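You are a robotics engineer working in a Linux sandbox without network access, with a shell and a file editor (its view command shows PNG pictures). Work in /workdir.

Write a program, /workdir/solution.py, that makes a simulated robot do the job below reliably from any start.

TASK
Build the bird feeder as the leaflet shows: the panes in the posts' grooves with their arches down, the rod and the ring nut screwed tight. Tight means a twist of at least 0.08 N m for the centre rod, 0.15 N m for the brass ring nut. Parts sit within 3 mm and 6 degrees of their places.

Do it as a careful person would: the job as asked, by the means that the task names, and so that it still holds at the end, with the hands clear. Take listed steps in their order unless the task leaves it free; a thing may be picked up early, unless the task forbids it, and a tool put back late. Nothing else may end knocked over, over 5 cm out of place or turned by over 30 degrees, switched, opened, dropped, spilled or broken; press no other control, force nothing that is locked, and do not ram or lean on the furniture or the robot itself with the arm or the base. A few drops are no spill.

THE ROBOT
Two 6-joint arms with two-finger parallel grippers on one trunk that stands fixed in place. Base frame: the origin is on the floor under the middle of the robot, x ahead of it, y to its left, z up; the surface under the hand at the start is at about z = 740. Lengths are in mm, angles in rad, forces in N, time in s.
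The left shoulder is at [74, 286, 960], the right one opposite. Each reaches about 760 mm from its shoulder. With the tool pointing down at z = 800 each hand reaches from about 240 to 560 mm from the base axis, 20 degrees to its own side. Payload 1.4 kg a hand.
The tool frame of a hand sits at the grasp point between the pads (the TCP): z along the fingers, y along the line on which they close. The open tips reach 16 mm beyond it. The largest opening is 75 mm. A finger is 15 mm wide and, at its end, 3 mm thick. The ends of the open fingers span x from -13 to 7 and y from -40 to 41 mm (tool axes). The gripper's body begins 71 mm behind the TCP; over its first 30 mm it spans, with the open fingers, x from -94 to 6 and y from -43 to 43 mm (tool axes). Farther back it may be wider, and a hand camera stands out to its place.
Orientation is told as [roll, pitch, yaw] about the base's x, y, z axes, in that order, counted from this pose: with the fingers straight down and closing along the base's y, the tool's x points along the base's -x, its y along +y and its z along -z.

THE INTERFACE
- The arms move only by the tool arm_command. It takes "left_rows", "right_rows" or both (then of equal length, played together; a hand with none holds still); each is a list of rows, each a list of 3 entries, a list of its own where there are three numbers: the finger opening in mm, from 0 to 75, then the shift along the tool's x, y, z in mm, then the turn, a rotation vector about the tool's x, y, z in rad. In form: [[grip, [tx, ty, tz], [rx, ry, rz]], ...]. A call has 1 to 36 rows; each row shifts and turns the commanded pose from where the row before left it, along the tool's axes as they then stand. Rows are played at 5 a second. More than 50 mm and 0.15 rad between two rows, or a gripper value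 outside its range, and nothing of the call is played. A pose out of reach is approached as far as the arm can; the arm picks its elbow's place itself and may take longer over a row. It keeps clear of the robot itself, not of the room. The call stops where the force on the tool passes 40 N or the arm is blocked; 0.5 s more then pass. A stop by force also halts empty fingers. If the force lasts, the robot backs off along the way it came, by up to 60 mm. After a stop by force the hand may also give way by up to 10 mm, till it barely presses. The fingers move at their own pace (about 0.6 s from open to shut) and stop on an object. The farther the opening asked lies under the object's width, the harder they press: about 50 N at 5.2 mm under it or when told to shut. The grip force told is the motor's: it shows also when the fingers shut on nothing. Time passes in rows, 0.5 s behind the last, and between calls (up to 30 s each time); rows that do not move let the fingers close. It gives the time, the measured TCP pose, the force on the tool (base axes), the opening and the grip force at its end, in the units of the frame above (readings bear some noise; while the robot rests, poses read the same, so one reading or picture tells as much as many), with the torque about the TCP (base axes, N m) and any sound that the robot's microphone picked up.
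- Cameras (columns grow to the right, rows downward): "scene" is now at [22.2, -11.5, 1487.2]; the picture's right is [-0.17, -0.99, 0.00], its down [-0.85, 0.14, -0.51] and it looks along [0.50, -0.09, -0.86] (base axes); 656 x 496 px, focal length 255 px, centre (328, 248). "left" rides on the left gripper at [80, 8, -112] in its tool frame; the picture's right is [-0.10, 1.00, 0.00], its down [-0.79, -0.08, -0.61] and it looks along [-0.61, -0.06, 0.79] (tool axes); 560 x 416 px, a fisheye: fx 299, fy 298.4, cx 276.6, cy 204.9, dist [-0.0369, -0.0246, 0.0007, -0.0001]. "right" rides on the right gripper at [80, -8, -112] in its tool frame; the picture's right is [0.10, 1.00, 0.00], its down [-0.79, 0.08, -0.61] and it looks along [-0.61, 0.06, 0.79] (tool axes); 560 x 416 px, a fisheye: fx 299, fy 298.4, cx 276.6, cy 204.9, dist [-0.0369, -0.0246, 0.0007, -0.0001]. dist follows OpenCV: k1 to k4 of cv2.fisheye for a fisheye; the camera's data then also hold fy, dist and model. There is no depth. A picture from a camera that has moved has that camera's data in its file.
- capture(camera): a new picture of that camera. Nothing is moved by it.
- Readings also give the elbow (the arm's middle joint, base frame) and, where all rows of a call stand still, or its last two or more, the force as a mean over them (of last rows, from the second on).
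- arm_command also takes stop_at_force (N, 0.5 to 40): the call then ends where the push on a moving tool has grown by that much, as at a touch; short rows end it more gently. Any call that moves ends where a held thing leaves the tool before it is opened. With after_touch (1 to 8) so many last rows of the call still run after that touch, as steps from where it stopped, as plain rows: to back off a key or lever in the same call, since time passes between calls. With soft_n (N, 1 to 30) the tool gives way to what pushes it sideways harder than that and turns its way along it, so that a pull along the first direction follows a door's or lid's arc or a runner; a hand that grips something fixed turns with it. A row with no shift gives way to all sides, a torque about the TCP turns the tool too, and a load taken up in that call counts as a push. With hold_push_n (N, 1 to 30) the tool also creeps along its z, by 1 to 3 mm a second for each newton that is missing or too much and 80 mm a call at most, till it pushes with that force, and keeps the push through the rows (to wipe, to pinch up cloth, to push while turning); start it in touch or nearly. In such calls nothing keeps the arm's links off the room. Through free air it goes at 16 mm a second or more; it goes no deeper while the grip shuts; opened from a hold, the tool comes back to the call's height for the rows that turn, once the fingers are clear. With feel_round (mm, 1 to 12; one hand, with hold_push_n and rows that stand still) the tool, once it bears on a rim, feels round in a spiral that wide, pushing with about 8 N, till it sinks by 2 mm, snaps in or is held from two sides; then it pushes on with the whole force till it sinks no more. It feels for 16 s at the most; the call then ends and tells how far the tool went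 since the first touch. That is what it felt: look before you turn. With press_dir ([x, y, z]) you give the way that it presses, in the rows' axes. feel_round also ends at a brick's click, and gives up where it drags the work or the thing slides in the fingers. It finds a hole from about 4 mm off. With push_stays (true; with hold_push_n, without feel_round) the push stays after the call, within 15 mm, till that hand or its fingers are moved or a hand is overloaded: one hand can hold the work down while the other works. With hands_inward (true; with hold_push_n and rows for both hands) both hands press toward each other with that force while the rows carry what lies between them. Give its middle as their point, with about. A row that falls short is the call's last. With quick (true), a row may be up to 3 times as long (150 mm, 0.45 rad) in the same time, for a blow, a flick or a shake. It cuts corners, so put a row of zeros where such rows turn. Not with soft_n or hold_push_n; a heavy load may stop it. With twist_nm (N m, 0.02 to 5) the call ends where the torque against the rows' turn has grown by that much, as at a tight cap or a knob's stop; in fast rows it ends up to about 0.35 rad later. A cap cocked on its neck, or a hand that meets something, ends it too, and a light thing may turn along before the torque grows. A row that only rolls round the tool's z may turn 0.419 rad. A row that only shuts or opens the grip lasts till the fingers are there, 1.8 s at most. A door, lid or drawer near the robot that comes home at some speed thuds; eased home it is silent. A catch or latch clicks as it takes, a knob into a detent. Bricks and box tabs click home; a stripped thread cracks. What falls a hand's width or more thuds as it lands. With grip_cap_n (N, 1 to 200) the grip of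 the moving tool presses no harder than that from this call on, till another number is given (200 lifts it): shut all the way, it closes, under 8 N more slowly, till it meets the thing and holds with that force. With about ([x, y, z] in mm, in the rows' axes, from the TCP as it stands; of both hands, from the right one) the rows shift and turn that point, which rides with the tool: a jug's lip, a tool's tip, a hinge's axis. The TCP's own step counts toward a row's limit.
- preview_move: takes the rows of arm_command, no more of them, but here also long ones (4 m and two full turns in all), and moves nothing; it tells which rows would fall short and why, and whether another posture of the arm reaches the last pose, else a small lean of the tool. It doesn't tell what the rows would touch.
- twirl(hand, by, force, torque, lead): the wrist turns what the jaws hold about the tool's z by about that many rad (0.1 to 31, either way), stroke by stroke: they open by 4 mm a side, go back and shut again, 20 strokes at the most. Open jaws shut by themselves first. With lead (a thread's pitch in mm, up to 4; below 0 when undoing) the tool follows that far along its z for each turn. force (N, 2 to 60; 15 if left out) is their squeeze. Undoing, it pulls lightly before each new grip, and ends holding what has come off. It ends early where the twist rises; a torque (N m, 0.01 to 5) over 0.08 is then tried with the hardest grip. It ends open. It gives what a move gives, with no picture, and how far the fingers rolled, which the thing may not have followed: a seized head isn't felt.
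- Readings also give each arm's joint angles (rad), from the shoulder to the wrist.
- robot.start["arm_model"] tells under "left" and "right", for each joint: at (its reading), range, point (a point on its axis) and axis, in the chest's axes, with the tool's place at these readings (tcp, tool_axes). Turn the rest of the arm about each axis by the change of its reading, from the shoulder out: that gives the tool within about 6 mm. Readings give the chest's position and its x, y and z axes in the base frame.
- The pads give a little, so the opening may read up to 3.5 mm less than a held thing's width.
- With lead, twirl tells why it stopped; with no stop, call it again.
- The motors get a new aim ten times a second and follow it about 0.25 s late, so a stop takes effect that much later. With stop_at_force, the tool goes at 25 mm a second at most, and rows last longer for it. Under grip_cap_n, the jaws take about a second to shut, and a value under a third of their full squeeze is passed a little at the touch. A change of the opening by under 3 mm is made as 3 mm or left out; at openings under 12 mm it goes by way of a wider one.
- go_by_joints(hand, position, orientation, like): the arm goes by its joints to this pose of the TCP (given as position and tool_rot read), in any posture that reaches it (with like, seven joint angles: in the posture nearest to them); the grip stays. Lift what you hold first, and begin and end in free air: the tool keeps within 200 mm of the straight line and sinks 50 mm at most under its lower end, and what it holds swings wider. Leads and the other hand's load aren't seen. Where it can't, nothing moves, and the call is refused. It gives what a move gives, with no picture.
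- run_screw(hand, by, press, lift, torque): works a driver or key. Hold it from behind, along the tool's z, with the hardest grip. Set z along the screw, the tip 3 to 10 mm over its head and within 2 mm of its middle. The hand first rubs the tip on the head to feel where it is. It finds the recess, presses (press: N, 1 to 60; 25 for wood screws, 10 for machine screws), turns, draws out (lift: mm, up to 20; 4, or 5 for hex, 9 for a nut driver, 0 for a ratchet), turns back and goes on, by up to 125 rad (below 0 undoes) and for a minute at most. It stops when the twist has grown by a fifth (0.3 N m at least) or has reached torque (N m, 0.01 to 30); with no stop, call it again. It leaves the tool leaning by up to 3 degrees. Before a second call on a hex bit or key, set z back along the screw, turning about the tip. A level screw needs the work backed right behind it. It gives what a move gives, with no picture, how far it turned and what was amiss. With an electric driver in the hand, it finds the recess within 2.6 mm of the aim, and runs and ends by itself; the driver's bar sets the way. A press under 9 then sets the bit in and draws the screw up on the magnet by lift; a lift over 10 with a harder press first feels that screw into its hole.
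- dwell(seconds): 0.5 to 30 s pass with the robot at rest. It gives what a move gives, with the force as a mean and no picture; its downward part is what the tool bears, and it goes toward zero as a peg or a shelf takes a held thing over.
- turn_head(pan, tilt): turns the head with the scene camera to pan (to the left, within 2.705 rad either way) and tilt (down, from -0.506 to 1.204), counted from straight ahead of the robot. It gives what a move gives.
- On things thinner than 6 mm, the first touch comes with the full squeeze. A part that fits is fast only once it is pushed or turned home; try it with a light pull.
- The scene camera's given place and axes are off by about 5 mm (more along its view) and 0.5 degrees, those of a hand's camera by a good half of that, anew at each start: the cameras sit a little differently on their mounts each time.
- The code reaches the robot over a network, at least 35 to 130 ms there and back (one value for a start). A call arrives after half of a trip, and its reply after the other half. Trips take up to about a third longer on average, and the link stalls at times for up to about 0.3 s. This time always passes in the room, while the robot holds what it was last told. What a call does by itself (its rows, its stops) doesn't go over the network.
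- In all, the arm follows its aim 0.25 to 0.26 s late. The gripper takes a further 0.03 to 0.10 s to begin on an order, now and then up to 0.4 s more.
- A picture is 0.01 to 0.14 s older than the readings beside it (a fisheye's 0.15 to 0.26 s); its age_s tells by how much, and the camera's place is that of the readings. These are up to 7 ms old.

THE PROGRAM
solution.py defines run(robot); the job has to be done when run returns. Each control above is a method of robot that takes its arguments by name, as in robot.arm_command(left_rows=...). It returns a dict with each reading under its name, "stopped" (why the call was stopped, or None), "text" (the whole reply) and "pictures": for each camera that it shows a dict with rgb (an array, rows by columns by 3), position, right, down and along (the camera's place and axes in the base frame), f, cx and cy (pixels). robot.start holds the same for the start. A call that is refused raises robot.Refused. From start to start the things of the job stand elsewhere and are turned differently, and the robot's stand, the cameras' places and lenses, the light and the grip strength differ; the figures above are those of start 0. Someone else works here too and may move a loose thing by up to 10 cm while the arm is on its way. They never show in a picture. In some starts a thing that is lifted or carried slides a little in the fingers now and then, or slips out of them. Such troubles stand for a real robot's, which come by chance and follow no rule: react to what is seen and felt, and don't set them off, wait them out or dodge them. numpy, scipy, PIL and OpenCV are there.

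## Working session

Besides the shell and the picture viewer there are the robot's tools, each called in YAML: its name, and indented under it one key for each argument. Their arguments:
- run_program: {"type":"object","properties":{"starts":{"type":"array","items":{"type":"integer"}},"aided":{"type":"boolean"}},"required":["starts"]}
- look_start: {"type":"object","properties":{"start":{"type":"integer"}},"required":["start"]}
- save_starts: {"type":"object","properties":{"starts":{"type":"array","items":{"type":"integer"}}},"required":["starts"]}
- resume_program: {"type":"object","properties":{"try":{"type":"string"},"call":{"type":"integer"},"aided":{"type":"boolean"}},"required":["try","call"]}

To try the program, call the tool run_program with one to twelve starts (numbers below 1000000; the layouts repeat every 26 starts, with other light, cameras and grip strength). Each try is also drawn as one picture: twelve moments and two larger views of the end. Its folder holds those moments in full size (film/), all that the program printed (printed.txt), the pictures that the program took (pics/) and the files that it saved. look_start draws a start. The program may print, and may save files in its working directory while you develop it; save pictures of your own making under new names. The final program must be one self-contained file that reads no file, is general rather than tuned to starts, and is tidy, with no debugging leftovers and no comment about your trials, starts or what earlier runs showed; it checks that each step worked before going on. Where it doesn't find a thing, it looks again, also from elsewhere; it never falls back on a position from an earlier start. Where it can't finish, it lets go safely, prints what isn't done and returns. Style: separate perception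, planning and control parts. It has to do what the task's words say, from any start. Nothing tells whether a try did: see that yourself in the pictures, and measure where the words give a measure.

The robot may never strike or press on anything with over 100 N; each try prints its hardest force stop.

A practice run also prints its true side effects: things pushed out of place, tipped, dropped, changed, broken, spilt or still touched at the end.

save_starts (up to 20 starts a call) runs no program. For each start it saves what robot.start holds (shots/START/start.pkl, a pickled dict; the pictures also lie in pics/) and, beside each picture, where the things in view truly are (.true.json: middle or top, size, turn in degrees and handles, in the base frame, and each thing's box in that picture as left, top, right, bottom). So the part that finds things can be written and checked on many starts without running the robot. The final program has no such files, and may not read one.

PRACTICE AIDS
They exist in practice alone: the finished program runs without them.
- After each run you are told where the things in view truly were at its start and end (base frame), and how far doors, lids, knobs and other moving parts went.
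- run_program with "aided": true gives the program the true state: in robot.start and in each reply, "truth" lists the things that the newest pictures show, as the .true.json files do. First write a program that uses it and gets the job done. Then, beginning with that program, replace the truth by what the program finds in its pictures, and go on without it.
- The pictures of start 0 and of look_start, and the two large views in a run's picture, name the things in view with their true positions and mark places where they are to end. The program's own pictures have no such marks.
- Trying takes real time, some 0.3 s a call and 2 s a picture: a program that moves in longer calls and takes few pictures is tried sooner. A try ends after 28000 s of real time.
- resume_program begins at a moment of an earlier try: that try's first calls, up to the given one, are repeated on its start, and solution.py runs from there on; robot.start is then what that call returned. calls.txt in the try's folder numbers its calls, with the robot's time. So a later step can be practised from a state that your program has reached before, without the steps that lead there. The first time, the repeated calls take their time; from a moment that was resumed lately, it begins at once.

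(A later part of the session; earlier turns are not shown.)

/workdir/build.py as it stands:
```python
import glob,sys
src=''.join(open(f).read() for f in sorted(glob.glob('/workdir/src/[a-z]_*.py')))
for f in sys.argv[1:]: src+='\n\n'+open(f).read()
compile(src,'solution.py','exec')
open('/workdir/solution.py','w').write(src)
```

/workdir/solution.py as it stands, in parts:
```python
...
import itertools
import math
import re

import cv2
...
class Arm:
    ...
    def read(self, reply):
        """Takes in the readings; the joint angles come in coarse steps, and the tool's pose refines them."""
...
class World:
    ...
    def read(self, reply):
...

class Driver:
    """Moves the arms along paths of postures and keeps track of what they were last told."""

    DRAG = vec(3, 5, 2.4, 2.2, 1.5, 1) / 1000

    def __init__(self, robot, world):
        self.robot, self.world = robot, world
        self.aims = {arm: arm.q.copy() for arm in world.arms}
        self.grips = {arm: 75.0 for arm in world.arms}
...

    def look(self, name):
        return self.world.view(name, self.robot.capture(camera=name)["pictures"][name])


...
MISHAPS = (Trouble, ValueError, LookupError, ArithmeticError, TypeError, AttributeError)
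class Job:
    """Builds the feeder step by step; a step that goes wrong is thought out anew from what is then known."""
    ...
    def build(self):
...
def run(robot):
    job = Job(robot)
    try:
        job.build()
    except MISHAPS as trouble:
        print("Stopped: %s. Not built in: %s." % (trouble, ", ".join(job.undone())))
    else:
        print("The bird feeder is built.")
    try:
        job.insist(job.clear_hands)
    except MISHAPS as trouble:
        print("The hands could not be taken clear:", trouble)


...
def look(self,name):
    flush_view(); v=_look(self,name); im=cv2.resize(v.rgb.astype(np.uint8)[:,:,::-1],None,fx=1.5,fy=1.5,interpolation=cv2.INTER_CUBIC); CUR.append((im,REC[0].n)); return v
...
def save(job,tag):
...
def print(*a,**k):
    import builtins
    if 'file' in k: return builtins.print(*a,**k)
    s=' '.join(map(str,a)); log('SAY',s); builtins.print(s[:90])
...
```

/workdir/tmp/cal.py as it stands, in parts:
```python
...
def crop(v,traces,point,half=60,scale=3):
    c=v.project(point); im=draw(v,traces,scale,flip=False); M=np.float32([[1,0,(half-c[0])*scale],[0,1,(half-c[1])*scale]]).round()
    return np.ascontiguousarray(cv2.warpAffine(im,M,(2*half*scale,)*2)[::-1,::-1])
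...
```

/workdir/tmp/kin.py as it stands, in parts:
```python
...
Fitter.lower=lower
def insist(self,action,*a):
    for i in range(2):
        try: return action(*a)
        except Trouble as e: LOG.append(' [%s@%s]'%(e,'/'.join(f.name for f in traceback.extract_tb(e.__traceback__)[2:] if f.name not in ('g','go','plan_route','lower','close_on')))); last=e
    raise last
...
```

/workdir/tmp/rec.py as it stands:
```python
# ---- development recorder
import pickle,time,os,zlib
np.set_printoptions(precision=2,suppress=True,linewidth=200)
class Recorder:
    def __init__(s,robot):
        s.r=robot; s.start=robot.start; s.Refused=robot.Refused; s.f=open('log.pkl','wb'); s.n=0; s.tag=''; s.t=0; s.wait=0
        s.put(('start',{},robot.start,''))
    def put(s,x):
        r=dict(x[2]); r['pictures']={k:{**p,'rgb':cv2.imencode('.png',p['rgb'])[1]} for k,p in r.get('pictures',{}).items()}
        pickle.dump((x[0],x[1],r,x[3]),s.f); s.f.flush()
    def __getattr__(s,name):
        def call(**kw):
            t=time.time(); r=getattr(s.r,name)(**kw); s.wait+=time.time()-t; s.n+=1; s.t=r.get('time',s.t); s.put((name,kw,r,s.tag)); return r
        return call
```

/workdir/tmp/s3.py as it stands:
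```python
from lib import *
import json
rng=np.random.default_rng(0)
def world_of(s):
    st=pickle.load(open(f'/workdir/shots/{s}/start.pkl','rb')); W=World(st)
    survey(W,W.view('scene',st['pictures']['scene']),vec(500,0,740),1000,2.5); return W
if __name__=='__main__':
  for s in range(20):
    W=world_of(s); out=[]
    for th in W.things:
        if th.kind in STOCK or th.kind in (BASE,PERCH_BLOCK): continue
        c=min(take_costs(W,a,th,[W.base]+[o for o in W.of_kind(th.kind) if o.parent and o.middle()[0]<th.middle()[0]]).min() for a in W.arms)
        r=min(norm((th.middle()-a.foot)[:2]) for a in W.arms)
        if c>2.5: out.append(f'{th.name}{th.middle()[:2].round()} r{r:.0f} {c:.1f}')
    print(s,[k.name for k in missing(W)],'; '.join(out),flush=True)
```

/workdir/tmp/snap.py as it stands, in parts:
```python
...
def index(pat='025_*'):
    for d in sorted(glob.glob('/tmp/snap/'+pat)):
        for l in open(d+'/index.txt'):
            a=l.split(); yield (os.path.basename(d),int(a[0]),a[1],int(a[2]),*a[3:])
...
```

View /workdir/runs/042_start151/film.png

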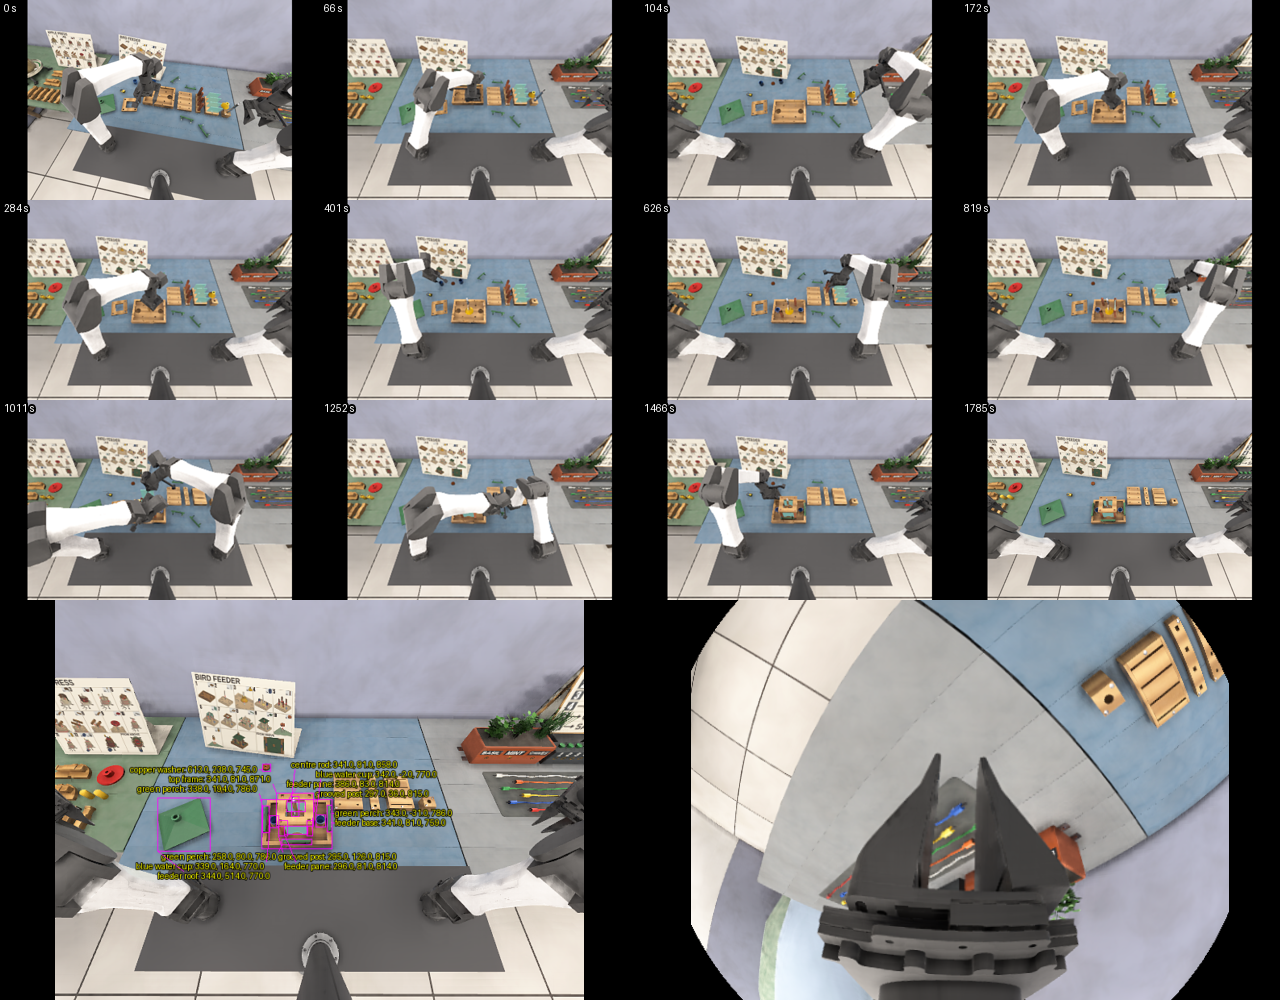

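```bash
cd /workdir; python3 build.py; python3 -c "import ast;ast.parse(open('solution.py').read())"; wc -l solution.py; awk 'length>127' solution.py | wc -l; grep -n "open(\|pickle\|/workdir\|truth\|BUG" solution.py | head; grep -n "^ *#" solution.py | grep -v "====" | cut -c1-140; for r in 041 040 038; do for d in runs/${r}_*; do echo $d $(tail -1 $d/printed.txt | cut -c1-50) $(stat -c %y $d/cp* 2>/dev/null | sort | sed -n '1p;$p' | cut -c12-19); done; done; stat -c '%y %n' runs/042_start151/cp* runs/042_start151/film.png
```

```text
3685 solution.py
0
24:# Geometry
164:# Shapes
373:# Each part's origin is the middle of the face that it sits on when it is built in; z is up.
538:# How a thing is turned: with which grasp, and to which twist (N m).
708:# What each holder holds, how deep, and where.
714:# The parts' places on the base, in the leaflet's order.
729:# Perception: pictures, edges and the fitting of poses
960:# Perception: the arms, and the joint estimate of their errors and of the things' places
1405:# Perception: finding things by colour and silhouette
1408:# For each colour: the range of hue (degrees), of saturation, and of brightness against the table's.
1681:# Perception: finding a thing in any pose, from several views
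1873:# Planning: clearance, routes and places to look from
2094:# Planning: grasps
2505:# Planning: the place to build at
2604:# Control: playing paths as rows
2723:# Control: looking, taking and putting down
3015:# Control: fitting and screwing
3367:            # The twist that is left at a stroke's end varies with where it ends.
3380:# The job
runs/041_start130 calls 1372 sim 2864 wait 5987 cpu 191 20:39:52 22:22:00
runs/041_start132 calls 941 sim 1914 wait 4570 cpu 100 20:39:54 21:56:55
runs/041_start137 calls 949 sim 1992 wait 4782 cpu 102 20:40:02 22:00:22
runs/041_start141 calls 988 sim 1967 wait 4822 cpu 94 20:40:24 22:01:29
runs/041_start145 calls 964 sim 1894 wait 4597 cpu 106 20:40:27 21:57:57
runs/041_start146 calls 1040 sim 2141 wait 4948 cpu 118 20:40:17 22:03:47
runs/041_start147 calls 1056 sim 2155 wait 4470 cpu 159 20:40:11 21:56:05
runs/041_start148 calls 938 sim 1854 wait 4509 cpu 98 20:40:07 21:56:03
runs/041_start149 calls 950 sim 1842 wait 4522 cpu 98 20:40:25 21:56:35
runs/041_start151 calls 759 sim 1488 wait 3157 cpu 153 20:40:07 21:34:02
runs/041_start152 calls 945 sim 1803 wait 4397 cpu 113 20:40:23 21:54:41
runs/041_start153 calls 953 sim 1900 wait 4659 cpu 99 20:39:51 21:58:19
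runs/040_start105 calls 928 sim 1861 wait 4885 cpu 100 18:01:55 19:23:28
runs/040_start107 calls 1455 sim 2590 wait 7583 cpu 136 18:01:28 20:08:35
runs/040_start110 calls 1005 sim 2052 wait 5412 cpu 110 18:01:32 19:31:57
runs/040_start112 calls 950 sim 1816 wait 5123 cpu 92 18:01:30 19:26:54
runs/040_start113 calls 967 sim 1917 wait 5056 cpu 99 18:01:26 19:25:52
runs/040_start114 calls 1320 sim 2376 wait 7220 cpu 116 18:01:48 20:02:31
runs/040_start116 calls 1066 sim 2129 wait 5522 cpu 130 18:01:53 19:34:35
runs/040_start117 calls 1119 sim 2131 wait 6141 cpu 99 18:02:18 19:44:47
runs/040_start118 calls 1190 sim 2478 wait 5878 cpu 184 18:04:49 19:41:28
runs/040_start124 calls 1062 sim 2133 wait 5490 cpu 120 18:02:25 19:34:20
runs/040_start126 calls 1339 sim 2599 wait 8458 cpu 211 18:02:18 20:24:44
runs/040_start128 calls 1010 sim 1924 wait 5303 cpu 88 18:02:18 19:30:36
runs/038_start20 calls 1744 sim 3705 wait 8160 cpu 278 15:01:43 17:19:52
runs/038_start21 calls 910 sim 1879 wait 5539 cpu 96 15:01:17 16:33:26
runs/038_start22 calls 946 sim 1854 wait 5303 cpu 103 15:01:37 16:30:02
runs/038_start23 calls 900 sim 1788 wait 5030 cpu 101 15:02:06 16:25:59
runs/038_start24 calls 894 sim 1738 wait 5182 cpu 93 15:02:08 16:28:25
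runs/038_start25 calls 913 sim 1833 wait 5246 cpu 110 15:02:06 16:29:43
runs/038_start53 calls 925 sim 1842 wait 5263 cpu 98 15:01:36 16:29:21
runs/038_start56 calls 1179 sim 2377 wait 7059 cpu 144 15:02:11 17:00:26
runs/038_start57 calls 1033 sim 1973 wait 6181 cpu 113 15:01:15 16:44:24
runs/038_start58 calls 1812 sim 3676 wait 8380 cpu 291 15:01:43 17:24:05
runs/038_start60 calls 924 sim 1809 wait 5196 cpu 98 15:01:08 16:27:41
runs/038_start61 calls 902 sim 1768 wait 5314 cpu 98 15:01:13 16:29:38
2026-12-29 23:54:25.060257211 +0000 runs/042_start151/cp0821.pkl
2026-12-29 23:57:18.075312023 +0000 runs/042_start151/cp0850.pkl
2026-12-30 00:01:04.115328149 +0000 runs/042_start151/cp0900.pkl
1970-01-01 00:00:00.000000000 +0000 runs/042_start151/film.png
```

```bash
cd /workdir/tmp; (REAL=1 OMP_NUM_THREADS=1 timeout 55 python3 kin.py 3 | tail -2 | cut -c1-300) & (REAL=1 OMP_NUM_THREADS=1 timeout 55 python3 kin.py 22 | tail -2 | cut -c1-300); wait
```

```text
3 CRASH   framLv cupLv drag site[336.  -0.   0.] | sim 68 cpu 1
22 CRASH   percRv drag site[336.   0.   0.] | sim 35 cpu 1
Traceback (most recent call last):
  File "/workdir/tmp/kin.py", line 96, in <module>
    while job.due(): job.insist(job.advance)
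                     ~~~~~~~~~~^^^^^^^^^^^^^
  File "/workdir/tmp/kin.py", line 65, in insist
    try: return action(*a)
                ~~~~~~^^^^
  File "/workdir/tmp/_all.py", line 3616, in advance
    elif self.shifted and not strewn:
         ^^^^^^^^^^^^
AttributeError: 'Job' object has no attribute 'shifted'
Traceback (most recent call last):
  File "/workdir/tmp/kin.py", line 96, in <module>
    while job.due(): job.insist(job.advance)
                     ~~~~~~~~~~^^^^^^^^^^^^^
  File "/workdir/tmp/kin.py", line 65, in insist
    try: return action(*a)
                ~~~~~~^^^^
  File "/workdir/tmp/_all.py", line 3616, in advance
    elif self.shifted and not strewn:
         ^^^^^^^^^^^^
AttributeError: 'Job' object has no attribute 'shifted'
```

```bash
cd /workdir; cp solution.py tmp/final_clean.py; grep -n "time\.\(time\|monotonic\|perf\)" tmp/rec.py | cut -c1-120 | head -2; ls runs | grep -c "start20[0-9]$"
python3 - <<'EOF'
s=open('tmp/final_clean.py').read()
def sub(a,b):
    global s
    assert s.count(a)==1,(a,s.count(a)); s=s.replace(a,b)
sub('import math\n','import math\nimport time\n')
sub('class Driver:','class Overdue(Exception):\n    """The time for the job is up."""\n\n\nclass Driver:')
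i=s.index('    def look(self, name):'); j=s.index('\n',i)+1
if s[j:].lstrip().startswith('"""'): j=s.index('"""\n',s.index('"""',j)+3)+4
s=s[:j]+'        if time.time() > self.deadline:\n            self.deadline = math.inf\n            raise Overdue("the time is up")\n'+s[j:]
sub('    job = Job(robot)\n    try:\n        job.build()\n    except MISHAPS as trouble:','    job = Job(robot)\n    job.driver.deadline = time.time() + 95 * 60\n    try:\n        job.build()\n    except (Overdue, *MISHAPS) as trouble:')
open('solution.py','w').write(s)
EOF
diff tmp/final_clean.py solution.py; python3 -c "import solution"; rm -rf __pycache__
cd tmp; sed -i 's/^def insist(self,action,\*a):/Job.shifted=False\ndef insist(self,action,*a):/' kin.py; (REAL=1 OMP_NUM_THREADS=1 timeout 50 python3 kin.py 3 2>&1| tail -2 | cut -c1-300) & (REAL=1 OMP_NUM_THREADS=1 timeout 50 python3 kin.py 22 2>&1 | tail -2 | cut -c1-300); wait
```

```text
13:            t=time.time(); r=getattr(s.r,name)(**kw); s.wait+=time.time()-t; s.n+=1; s.t=r.get('time',s.t); s.put((na
0
11a12
> import time
2606a2608,2611
> class Overdue(Exception):
>     """The time for the job is up."""
> 
> 
2718a2724,2726
>         if time.time() > self.deadline:
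>             self.deadline = math.inf
>             raise Overdue("the time is up")
3675a3684
>     job.driver.deadline = time.time() + 95 * 60
3678c3687
<     except MISHAPS as trouble:
---
>     except (Overdue, *MISHAPS) as trouble:
```

run_program:
  starts: [200,201,202,203,204,205,206,207,208,209]

```text
start 200: the program ran to its end; ended at 1851 s after 906 calls; force stops 0; side effects: none; picture: runs/043_start200/film.png
truly, at the start (base frame, mm): feeder base middle [475.0, 43.0, 759.0], turned -93.0 degrees; seed cone middle [287.0, -416.0, 759.0], turned 90.0 degrees; grooved post middle [416.0, -266.0, 806.0], turned 90.0 degrees; feeder pane middle [414.0, -364.0, 793.0], turned -90.0 degrees; green perch middle [656.0, -317.0, 745.0], turned 58.0 degrees; grooved post middle [462.0, -266.0, 806.0], turned 90.0 degrees; feeder pane middle [454.0, -364.0, 793.0], turned -90.0 degrees; green perch middle [225.0, -237.0, 745.0], turned 127.0 degrees; grooved post middle [508.0, -266.0, 806.0], turned 90.0 degrees; feeder pane middle [494.0, -364.0, 793.0], turned -90.0 degrees; green perch middle [704.0, 35.0, 745.0], turned -44.0 degrees; grooved post middle [554.0, -266.0, 806.0], turned 90.0 degrees; feeder pane middle [534.0, -364.0, 793.0], turned -90.0 degrees; green perch middle [685.0, -152.0, 745.0], turned -43.0 degrees; top frame middle [402.0, 257.0, 746.0], turned -82.0 degrees; blue water cup middle [542.0, 218.0, 757.0], turned -76.0 degrees
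truly, at the end (base frame, mm): feeder base middle [331.0, 30.0, 759.0], turned -90.0 degrees; grooved post middle [286.0, 76.0, 815.0], turned -95.0 degrees; green perch middle [332.0, 143.0, 786.0], turned 180.0 degrees; green perch middle [330.0, -83.0, 786.0], turned 179.0 degrees; green perch middle [248.0, 31.0, 786.0], turned -90.0 degrees; feeder pane middle [285.0, 31.0, 814.0], turned 90.0 degrees; blue water cup middle [331.0, -53.0, 770.0], turned -97.0 degrees; feeder roof middle [331.0, 30.0, 901.0], turned -2.0 degrees; copper washer middle [331.0, 30.0, 936.0], turned -170.0 degrees; brass ring nut middle [331.0, 30.0, 963.0], turned -58.0 degrees; press block middle [345.0, 838.0, 752.0], turned 0.0 degrees
The bird feeder is built.

start 201: the program ran to its end; ended at 1865 s after 927 calls; force stops 0; side effects: none; picture: runs/043_start201/film.png
truly, at the start (base frame, mm): feeder base middle [495.0, -11.0, 759.0], turned -91.0 degrees; seed cone middle [296.0, -425.0, 759.0], turned 66.0 degrees; grooved post middle [416.0, -316.0, 806.0], turned 90.0 degrees; feeder pane middle [414.0, -414.0, 793.0], turned -90.0 degrees; green perch middle [688.0, -473.0, 745.0], turned 31.0 degrees; grooved post middle [462.0, -316.0, 806.0], turned 90.0 degrees; feeder pane middle [454.0, -414.0, 793.0], turned -90.0 degrees; green perch middle [659.0, -302.0, 745.0], turned -23.0 degrees; grooved post middle [508.0, -316.0, 806.0], turned 90.0 degrees; feeder pane middle [494.0, -414.0, 793.0], turned -90.0 degrees; green perch middle [304.0, 2.0, 745.0], turned -124.0 degrees; grooved post middle [554.0, -316.0, 806.0], turned 90.0 degrees; feeder pane middle [534.0, -414.0, 793.0], turned -90.0 degrees; green perch middle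 [669.0, -127.0, 745.0], turned 115.0 degrees; top frame middle [421.0, 226.0, 746.0], turned -116.0 degrees; blue water cup middle [648.0, 6.0, 757.0], turned -49.0 degrees
truly, at the end (base frame, mm): feeder base middle [339.0, 6.0, 759.0], turned -90.0 degrees; grooved post middle [294.0, 52.0, 815.0], turned -89.0 degrees; feeder pane middle [294.0, 6.0, 814.0], turned 91.0 degrees; green perch middle [256.0, 6.0, 786.0], turned -90.0 degrees; green perch middle [340.0, -106.0, 786.0], turned -179.0 degrees; green perch middle [339.0, 120.0, 786.0], turned 179.0 degrees; blue water cup middle [338.0, -75.0, 770.0], turned 52.0 degrees; feeder roof middle [339.0, 7.0, 901.0], turned 90.0 degrees; copper washer middle [339.0, 7.0, 936.0], turned 62.0 degrees; brass ring nut middle [339.0, 6.0, 963.0], turned -74.0 degrees; press block middle [345.0, 788.0, 752.0], turned 0.0 degrees; yellow grip middle [458.0, 768.0, 762.0], turned -90.0 degrees; press block middle [345.0, 843.0, 752.0], turned 0.0 degrees
Trying again: the roof wasn't seen in front of the fingers
The bird feeder is built.

start 202: the program ran to its end; ended at 2366 s after 1149 calls; force stops 0; side effects: none; picture: runs/043_start202/film.png
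truly, at the start (base frame, mm): feeder base middle [349.0, 148.0, 759.0], turned 157.0 degrees; seed cone middle [255.0, -303.0, 759.0], turned 30.0 degrees; grooved post middle [416.0, -166.0, 806.0], turned 90.0 degrees; feeder pane middle [414.0, -264.0, 793.0], turned -90.0 degrees; green perch middle [636.0, -176.0, 745.0], turned -92.0 degrees; grooved post middle [462.0, -166.0, 806.0], turned 90.0 degrees; feeder pane middle [454.0, -264.0, 793.0], turned -90.0 degrees; green perch middle [285.0, -96.0, 745.0], turned 108.0 degrees; grooved post middle [508.0, -166.0, 806.0], turned 90.0 degrees; feeder pane middle [494.0, -264.0, 793.0], turned -90.0 degrees; green perch middle [733.0, 53.0, 745.0], turned -81.0 degrees; grooved post middle [554.0, -166.0, 806.0], turned 90.0 degrees; feeder pane middle [534.0, -264.0, 793.0], turned -90.0 degrees; green perch middle [617.0, 53.0, 745.0], turned 162.0 degrees; top frame middle [445.0, 356.0, 746.0], turned -90.0 degrees; blue water cup middle [598.0, 142.0, 757.0], turned 71.0 degrees
truly, at the end (base frame, mm): feeder base middle [315.0, 105.0, 759.0], turned 179.0 degrees; grooved post middle [271.0, 150.0, 815.0], turned -89.0 degrees; green perch middle [313.0, 22.0, 786.0], turned -1.0 degrees; grooved post middle [269.0, 60.0, 815.0], turned 3.0 degrees; feeder pane middle [270.0, 105.0, 814.0], turned -91.0 degrees; green perch middle [202.0, 106.0, 786.0], turned 89.0 degrees; blue water cup middle [234.0, 106.0, 770.0], turned -100.0 degrees; feeder roof middle [315.0, 104.0, 901.0], turned 180.0 degrees; copper washer middle [315.0, 104.0, 936.0], turned -21.0 degrees; brass ring nut middle [315.0, 105.0, 966.0], turned -39.0 degrees; blue plug middle [438.0, -718.0, 749.0], turned 90.0 degrees
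Trying again: the perch is out of reach
Stopped: the time is up. Not built in: 1 x nut.

start 203: the program ran to its end; ended at 1943 s after 950 calls; force stops 0; side effects: none; picture: runs/043_start203/film.png
truly, at the start (base frame, mm): feeder base middle [490.0, 94.0, 759.0], turned -90.0 degrees; seed cone middle [500.0, -432.0, 759.0], turned -169.0 degrees; grooved post middle [416.0, -216.0, 806.0], turned 90.0 degrees; feeder pane middle [414.0, -314.0, 793.0], turned -90.0 degrees; green perch middle [696.0, -18.0, 745.0], turned 141.0 degrees; grooved post middle [462.0, -216.0, 806.0], turned 90.0 degrees; feeder pane middle [454.0, -314.0, 793.0], turned -90.0 degrees; green perch middle [330.0, -132.0, 745.0], turned 80.0 degrees; grooved post middle [508.0, -216.0, 806.0], turned 90.0 degrees; feeder pane middle [494.0, -314.0, 793.0], turned -90.0 degrees; green perch middle [275.0, -260.0, 745.0], turned -145.0 degrees; grooved post middle [554.0, -216.0, 806.0], turned 90.0 degrees; feeder pane middle [534.0, -314.0, 793.0], turned -90.0 degrees; green perch middle [638.0, -156.0, 745.0], turned -94.0 degrees; top frame middle [378.0, 312.0, 746.0], turned 10.0 degrees; blue water cup middle [624.0, 167.0, 757.0], turned -15.0 degrees
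truly, at the end (base frame, mm): feeder base middle [354.0, 93.0, 759.0], turned -92.0 degrees; grooved post middle [311.0, 139.0, 815.0], turned -92.0 degrees; feeder pane middle [310.0, 94.0, 814.0], turned 89.0 degrees; green perch middle [271.0, 96.0, 786.0], turned 88.0 degrees; grooved post middle [308.0, 49.0, 815.0], turned -2.0 degrees; green perch middle [350.0, -20.0, 786.0], turned 179.0 degrees; green perch middle [357.0, 205.0, 786.0], turned 178.0 degrees; blue water cup middle [352.0, 11.0, 770.0], turned -128.0 degrees; feeder roof middle [354.0, 93.0, 901.0], turned -2.0 degrees; copper washer middle [354.0, 92.0, 936.0], turned -132.0 degrees; brass ring nut middle [354.0, 93.0, 963.0], turned -63.0 degrees; blue plug middle [438.0, -768.0, 749.0], turned 90.0 degrees
Trying again: the fingers shut to 0 mm on the perch
Trying again: the perch wasn't seen in front of the fingers
The bird feeder is built.

start 204: the program ran to its end; ended at 1898 s after 949 calls; force stops 0; side effects: none; picture: runs/043_start204/film.png
truly, at the start (base frame, mm): feeder base middle [365.0, 47.0, 759.0], turned 13.0 degrees; seed cone middle [674.0, -423.0, 759.0], turned -63.0 degrees; grooved post middle [416.0, -266.0, 806.0], turned 90.0 degrees; feeder pane middle [414.0, -364.0, 793.0], turned -90.0 degrees; green perch middle [399.0, -83.0, 745.0], turned -176.0 degrees; grooved post middle [462.0, -266.0, 806.0], turned 90.0 degrees; feeder pane middle [454.0, -364.0, 793.0], turned -90.0 degrees; green perch middle [672.0, -138.0, 745.0], turned 103.0 degrees; grooved post middle [508.0, -266.0, 806.0], turned 90.0 degrees; feeder pane middle [494.0, -364.0, 793.0], turned -90.0 degrees; green perch middle [321.0, -306.0,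 745.0], turned 97.0 degrees; grooved post middle [554.0, -266.0, 806.0], turned 90.0 degrees; feeder pane middle [534.0, -364.0, 793.0], turned -90.0 degrees; green perch middle [638.0, -307.0, 745.0], turned 67.0 degrees; top frame middle [433.0, 286.0, 746.0], turned -166.0 degrees; blue water cup middle [544.0, 161.0, 757.0], turned 19.0 degrees
truly, at the end (base frame, mm): feeder base middle [338.0, 0.0, 759.0], turned 2.0 degrees; green perch middle [335.0, 83.0, 786.0], turned -179.0 degrees; grooved post middle [292.0, 45.0, 815.0], turned -89.0 degrees; feeder pane middle [293.0, 0.0, 814.0], turned 91.0 degrees; grooved post middle [294.0, -45.0, 815.0], turned 1.0 degrees; green perch middle [340.0, -82.0, 786.0], turned -178.0 degrees; green perch middle [225.0, -3.0, 786.0], turned 91.0 degrees; blue water cup middle [256.0, -3.0, 770.0], turned 137.0 degrees; feeder roof middle [338.0, 0.0, 901.0], turned 2.0 degrees; copper washer middle [337.0, 0.0, 936.0], turned 157.0 degrees; centre rod middle [338.0, 0.0, 858.0], turned -13.0 degrees; brass ring nut middle [338.0, 0.0, 963.0], turned -81.0 degrees; press block middle [345.0, 838.0, 752.0], turned 0.0 degrees
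The bird feeder is built.

start 205: the program ran to its end; ended at 1845 s after 949 calls; force stops 0; side effects: none; picture: runs/043_start205/film.png
truly, at the start (base frame, mm): feeder base middle [386.0, 11.0, 759.0], turned 97.0 degrees; seed cone middle [498.0, -519.0, 759.0], turned 24.0 degrees; grooved post middle [416.0, -316.0, 806.0], turned 90.0 degrees; feeder pane middle [414.0, -414.0, 793.0], turned -90.0 degrees; green perch middle [722.0, -377.0, 745.0], turned 44.0 degrees; grooved post middle [462.0, -316.0, 806.0], turned 90.0 degrees; feeder pane middle [454.0, -414.0, 793.0], turned -90.0 degrees; green perch middle [278.0, -396.0, 745.0], turned -148.0 degrees; grooved post middle [508.0, -316.0, 806.0], turned 90.0 degrees; feeder pane middle [494.0, -414.0, 793.0], turned -90.0 degrees; green perch middle [357.0, -199.0, 745.0], turned -79.0 degrees; grooved post middle [554.0, -316.0, 806.0], turned 90.0 degrees; feeder pane middle [534.0, -414.0, 793.0], turned -90.0 degrees; green perch middle [614.0, -177.0, 745.0], turned 77.0 degrees; top frame middle [391.0, 229.0, 746.0], turned 12.0 degrees; blue water cup middle [558.0, -5.0, 757.0], turned 8.0 degrees
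truly, at the end (base frame, mm): feeder base middle [339.0, 0.0, 759.0], turned 91.0 degrees; feeder pane middle [294.0, -1.0, 814.0], turned 91.0 degrees; green perch middle [255.0, -1.0, 786.0], turned 91.0 degrees; grooved post middle [294.0, 45.0, 815.0], turned -89.0 degrees; grooved post middle [294.0, -46.0, 815.0], turned 1.0 degrees; green perch middle [341.0, -112.0, 786.0], turned -179.0 degrees; green perch middle [337.0, 113.0, 786.0], turned -179.0 degrees; blue water cup middle [340.0, -81.0, 770.0], turned 67.0 degrees; blue water cup middle [337.0, 82.0, 770.0], turned 154.0 degrees; feeder roof middle [339.0, 0.0, 901.0], turned -179.0 degrees; copper washer middle [339.0, 0.0, 936.0], turned 45.0 degrees; centre rod middle [339.0, 0.0, 858.0], turned -164.0 degrees; brass ring nut middle [339.0, 0.0, 963.0], turned -54.0 degrees; press block middle [345.0, 788.0, 752.0], turned 0.0 degrees; press block middle [345.0, 843.0, 752.0], turned 0.0 degrees; yellow grip middle [458.0, 768.0, 762.0], turned -90.0 degrees
Trying again: the cone wasn't seen in front of the fingers
The bird feeder is built.

start 206: the program ran to its end; ended at 1838 s after 936 calls; force stops 0; side effects: none; picture: runs/043_start206/film.png
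truly, at the start (base frame, mm): feeder base middle [347.0, 50.0, 759.0], turned 7.0 degrees; seed cone middle [746.0, -311.0, 759.0], turned -121.0 degrees; grooved post middle [416.0, -266.0, 806.0], turned 90.0 degrees; feeder pane middle [414.0, -364.0, 793.0], turned -90.0 degrees; green perch middle [421.0, -162.0, 764.0], turned -90.0 degrees; grooved post middle [462.0, -266.0, 806.0], turned 90.0 degrees; feeder pane middle [454.0, -364.0, 793.0], turned -90.0 degrees; green perch middle [357.0, -172.0, 745.0], turned -134.0 degrees; grooved post middle [508.0, -266.0, 806.0], turned 90.0 degrees; feeder pane middle [494.0, -364.0, 793.0], turned -90.0 degrees; green perch middle [321.0, -396.0, 745.0], turned 29.0 degrees; grooved post middle [554.0, -266.0, 806.0], turned 90.0 degrees; feeder pane middle [534.0, -364.0, 793.0], turned -90.0 degrees; green perch middle [336.0, -279.0, 745.0], turned -66.0 degrees; top frame middle [380.0, 238.0, 746.0], turned -4.0 degrees; blue water cup middle [616.0, 33.0, 757.0], turned -174.0 degrees
truly, at the end (base frame, mm): feeder base middle [345.0, 4.0, 759.0], turned 0.0 degrees; grooved post middle [300.0, -40.0, 815.0], turned -1.0 degrees; feeder pane middle [301.0, 6.0, 814.0], turned 89.0 degrees; grooved post middle [301.0, 50.0, 815.0], turned -90.0 degrees; green perch middle [233.0, 5.0, 786.0], turned 90.0 degrees; green perch middle [345.0, -79.0, 786.0], turned 180.0 degrees; blue water cup middle [263.0, 5.0, 770.0], turned 50.0 degrees; feeder roof middle [346.0, 4.0, 901.0], turned -1.0 degrees; copper washer middle [345.0, 3.0, 936.0], turned 110.0 degrees; brass ring nut middle [345.0, 4.0, 963.0], turned -68.0 degrees; press block middle [345.0, 838.0, 752.0], turned 0.0 degrees
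The bird feeder is built.

start 207: the program ran to its end; ended at 1827 s after 922 calls; force stops 0; side effects: none; picture: runs/043_start207/film.png
truly, at the start (base frame, mm): feeder base middle [473.0, 66.0, 759.0], turned -91.0 degrees; seed cone middle [511.0, -532.0, 759.0], turned 120.0 degrees; grooved post middle [416.0, -266.0, 806.0], turned 90.0 degrees; feeder pane middle [414.0, -364.0, 793.0], turned -90.0 degrees; green perch middle [325.0, -307.0, 745.0], turned 50.0 degrees; grooved post middle [462.0, -266.0, 806.0], turned 90.0 degrees; feeder pane middle [454.0, -364.0, 793.0], turned -90.0 degrees; green perch middle [256.0, -54.0, 745.0], turned 119.0 degrees; grooved post middle [508.0, -266.0, 806.0], turned 90.0 degrees; feeder pane middle [494.0, -364.0, 793.0], turned -90.0 degrees; green perch middle [696.0, -43.0, 745.0], turned -150.0 degrees; grooved post middle [554.0, -266.0, 806.0], turned 90.0 degrees; feeder pane middle [534.0, -364.0, 793.0], turned -90.0 degrees; green perch middle [648.0, -257.0, 745.0], turned -101.0 degrees; top frame middle [431.0, 273.0, 746.0], turned -1.0 degrees; blue water cup middle [299.0, 96.0, 757.0], turned -6.0 degrees
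truly, at the end (base frame, mm): feeder base middle [333.0, 32.0, 759.0], turned -90.0 degrees; feeder pane middle [287.0, 33.0, 814.0], turned 90.0 degrees; green perch middle [333.0, -80.0, 786.0], turned -180.0 degrees; grooved post middle [288.0, 78.0, 815.0], turned -91.0 degrees; green perch middle [250.0, 33.0, 786.0], turned 90.0 degrees; green perch middle [334.0, 145.0, 786.0], turned 180.0 degrees; blue water cup middle [332.0, -50.0, 770.0], turned -66.0 degrees; feeder roof middle [333.0, 32.0, 901.0], turned -1.0 degrees; copper washer middle [334.0, 32.0, 936.0], turned 72.0 degrees; brass ring nut middle [333.0, 33.0, 963.0], turned -171.0 degrees; press block middle [345.0, 838.0, 752.0], turned 0.0 degrees
Trying again: the right arm stopped: stopped in row 5 (right hand): the held thing left the tool; the commanded pose is now the measured one
Trying again: the right arm stopped: stopped in row 8 (right hand): the held thing left the tool; the commanded pose is now the measured one
Trying again: the roof wasn't seen in front of the fingers
The bird feeder is built.

start 208: the program ran to its end; ended at 1968 s after 974 calls; force stops 0; side effects: none; picture: runs/043_start208/film.png
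truly, at the start (base frame, mm): feeder base middle [517.0, 55.0, 759.0], turned -100.0 degrees; seed cone middle [285.0, -484.0, 759.0], turned 143.0 degrees; grooved post middle [416.0, -266.0, 806.0], turned 90.0 degrees; feeder pane middle [414.0, -364.0, 793.0], turned -90.0 degrees; green perch middle [686.0, -289.0, 745.0], turned 102.0 degrees; grooved post middle [462.0, -266.0, 806.0], turned 90.0 degrees; feeder pane middle [454.0, -364.0, 793.0], turned -90.0 degrees; green perch middle [231.0, -294.0, 745.0], turned 18.0 degrees; grooved post middle [508.0, -266.0, 806.0], turned 90.0 degrees; feeder pane middle [494.0, -364.0, 793.0], turned -90.0 degrees; green perch middle [690.0, -180.0, 745.0], turned 140.0 degrees; grooved post middle [554.0, -266.0, 806.0], turned 90.0 degrees; feeder pane middle [534.0, -364.0, 793.0], turned -90.0 degrees; green perch middle [294.0, -57.0, 745.0], turned -169.0 degrees; top frame middle [324.0, 230.0, 746.0], turned 100.0 degrees; blue water cup middle [692.0, 36.0, 757.0], turned -84.0 degrees
truly, at the end (base frame, mm): feeder base middle [337.0, 33.0, 759.0], turned -89.0 degrees; feeder pane middle [293.0, 33.0, 814.0], turned 90.0 degrees; green perch middle [254.0, 32.0, 786.0], turned 90.0 degrees; grooved post middle [292.0, -12.0, 815.0], turned 1.0 degrees; green perch middle [335.0, 145.0, 786.0], turned -179.0 degrees; green perch middle [338.0, -80.0, 786.0], turned -179.0 degrees; blue water cup middle [337.0, -48.0, 770.0], turned -98.0 degrees; feeder roof middle [337.0, 32.0, 901.0], turned -90.0 degrees; copper washer middle [337.0, 32.0, 936.0], turned -21.0 degrees; brass ring nut middle [337.0, 33.0, 963.0], turned 3.0 degrees; press block middle [345.0, 838.0, 752.0], turned 0.0 degrees
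The bird feeder is built.

start 209: the program ran to its end; ended at 1783 s after 907 calls; force stops 0; side effects: none; picture: runs/043_start209/film.png
truly, at the start (base frame, mm): feeder base middle [413.0, 183.0, 759.0], turned 0.0 degrees; seed cone middle [665.0, -224.0, 759.0], turned -14.0 degrees; grooved post middle [416.0, -166.0, 806.0], turned 90.0 degrees; feeder pane middle [414.0, -264.0, 793.0], turned -90.0 degrees; green perch middle [305.0, -29.0, 745.0], turned -133.0 degrees; grooved post middle [462.0, -166.0, 806.0], turned 90.0 degrees; feeder pane middle [454.0, -264.0, 793.0], turned -90.0 degrees; green perch middle [671.0, -7.0, 745.0], turned 70.0 degrees; grooved post middle [508.0, -166.0, 806.0], turned 90.0 degrees; feeder pane middle [494.0, -264.0, 793.0], turned -90.0 degrees; green perch middle [657.0, 110.0, 745.0], turned -16.0 degrees; grooved post middle [554.0, -166.0, 806.0], turned 90.0 degrees; feeder pane middle [534.0, -264.0, 793.0], turned -90.0 degrees; green perch middle [344.0, -161.0, 745.0], turned 71.0 degrees; top frame middle [354.0, 378.0, 746.0], turned 70.0 degrees; blue water cup middle [676.0, 174.0, 757.0], turned -79.0 degrees
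truly, at the end (base frame, mm): feeder base middle [339.0, 100.0, 759.0], turned -2.0 degrees; grooved post middle [296.0, 147.0, 815.0], turned -93.0 degrees; feeder pane middle [294.0, 102.0, 814.0], turned -92.0 degrees; green perch middle [336.0, 17.0, 786.0], turned 178.0 degrees; grooved post middle [292.0, 56.0, 815.0], turned -2.0 degrees; green perch middle [226.0, 104.0, 786.0], turned 88.0 degrees; blue water cup middle [257.0, 103.0, 770.0], turned 127.0 degrees; feeder roof middle [339.0, 99.0, 901.0], turned 88.0 degrees; copper washer middle [339.0, 100.0, 936.0], turned -110.0 degrees; brass ring nut middle [339.0, 100.0, 963.0], turned 0.0 degrees; blue plug middle [438.0, -718.0, 749.0], turned 90.0 degrees
The bird feeder is built.
```

```bash
cd /workdir; cp solution.py tmp/tested_043.py; cp tmp/final_clean.py solution.py; diff tmp/tested_043.py solution.py; python3 -B -c "import solution; print('imports', callable(solution.run))"; grep -c "deadline\|Overdue\|open(" solution.py; python3 - <<'EOF'
from PIL import Image, ImageDraw
o=Image.new('RGB',(5*360,2*330))
for i in range(10):
    im=Image.open(f'runs/043_start{200+i}/film.png').convert('RGB').crop((230,730,410,895)).resize((360,330),Image.LANCZOS)
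    ImageDraw.Draw(im).text((4,4),str(200+i),fill='red'); o.paste(im,(i%5*360,i//5*330))
o.save('tmp/ends043.png')
EOF
ls runs/043_start200/film | tail -3
```

```text
12d11
< import time
2608,2611d2606
< class Overdue(Exception):
<     """The time for the job is up."""
< 
< 
2724,2726d2718
<         if time.time() > self.deadline:
<             self.deadline = math.inf
<             raise Overdue("the time is up")
3684d3675
<     job.driver.deadline = time.time() + 95 * 60
3687c3678
<     except (Overdue, *MISHAPS) as trouble:
---
>     except MISHAPS as trouble:
imports True
0
09_1263s.png
10_1561s.png
11_1851s.png
```

View /workdir/tmp/ends043.png

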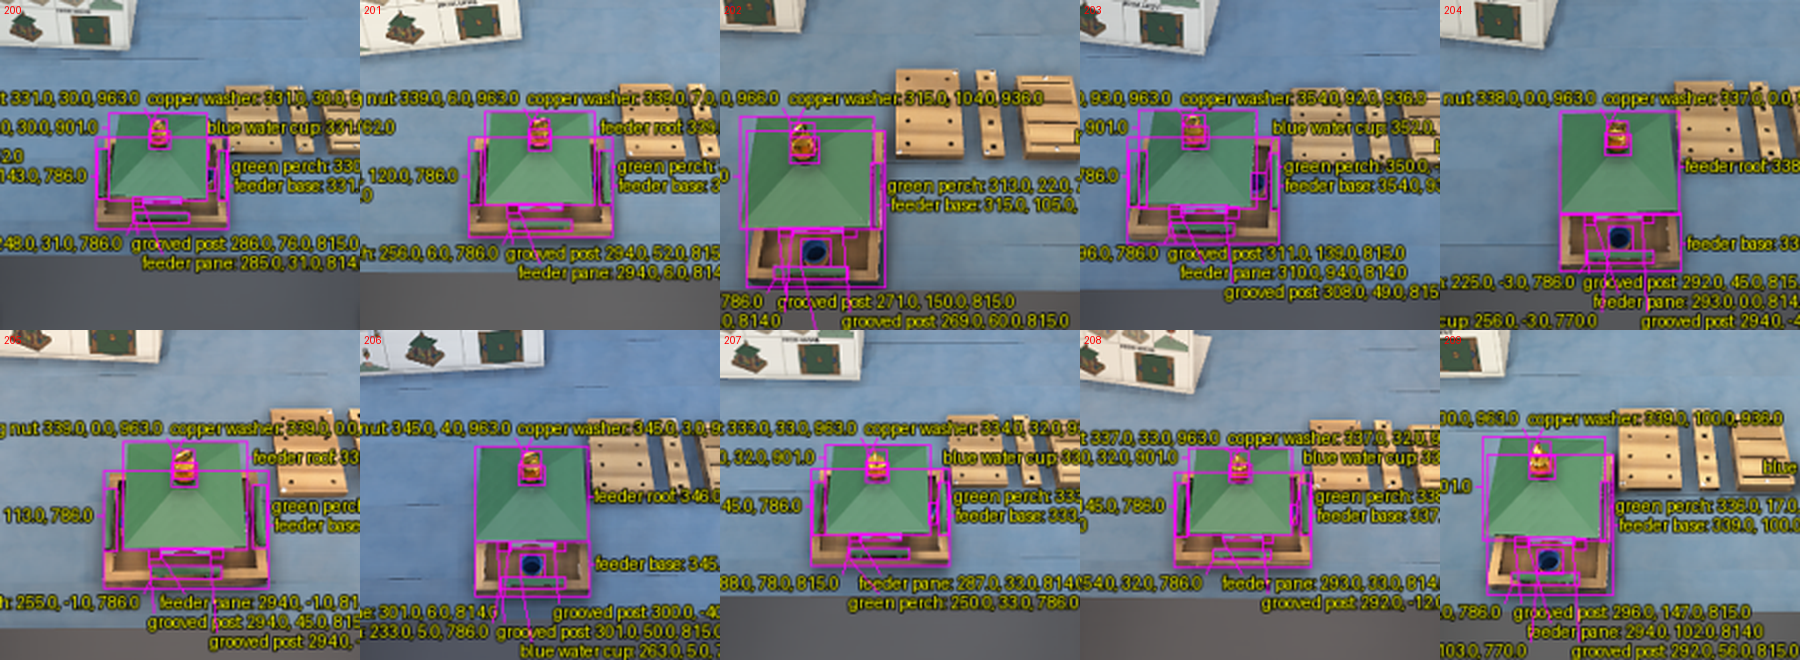

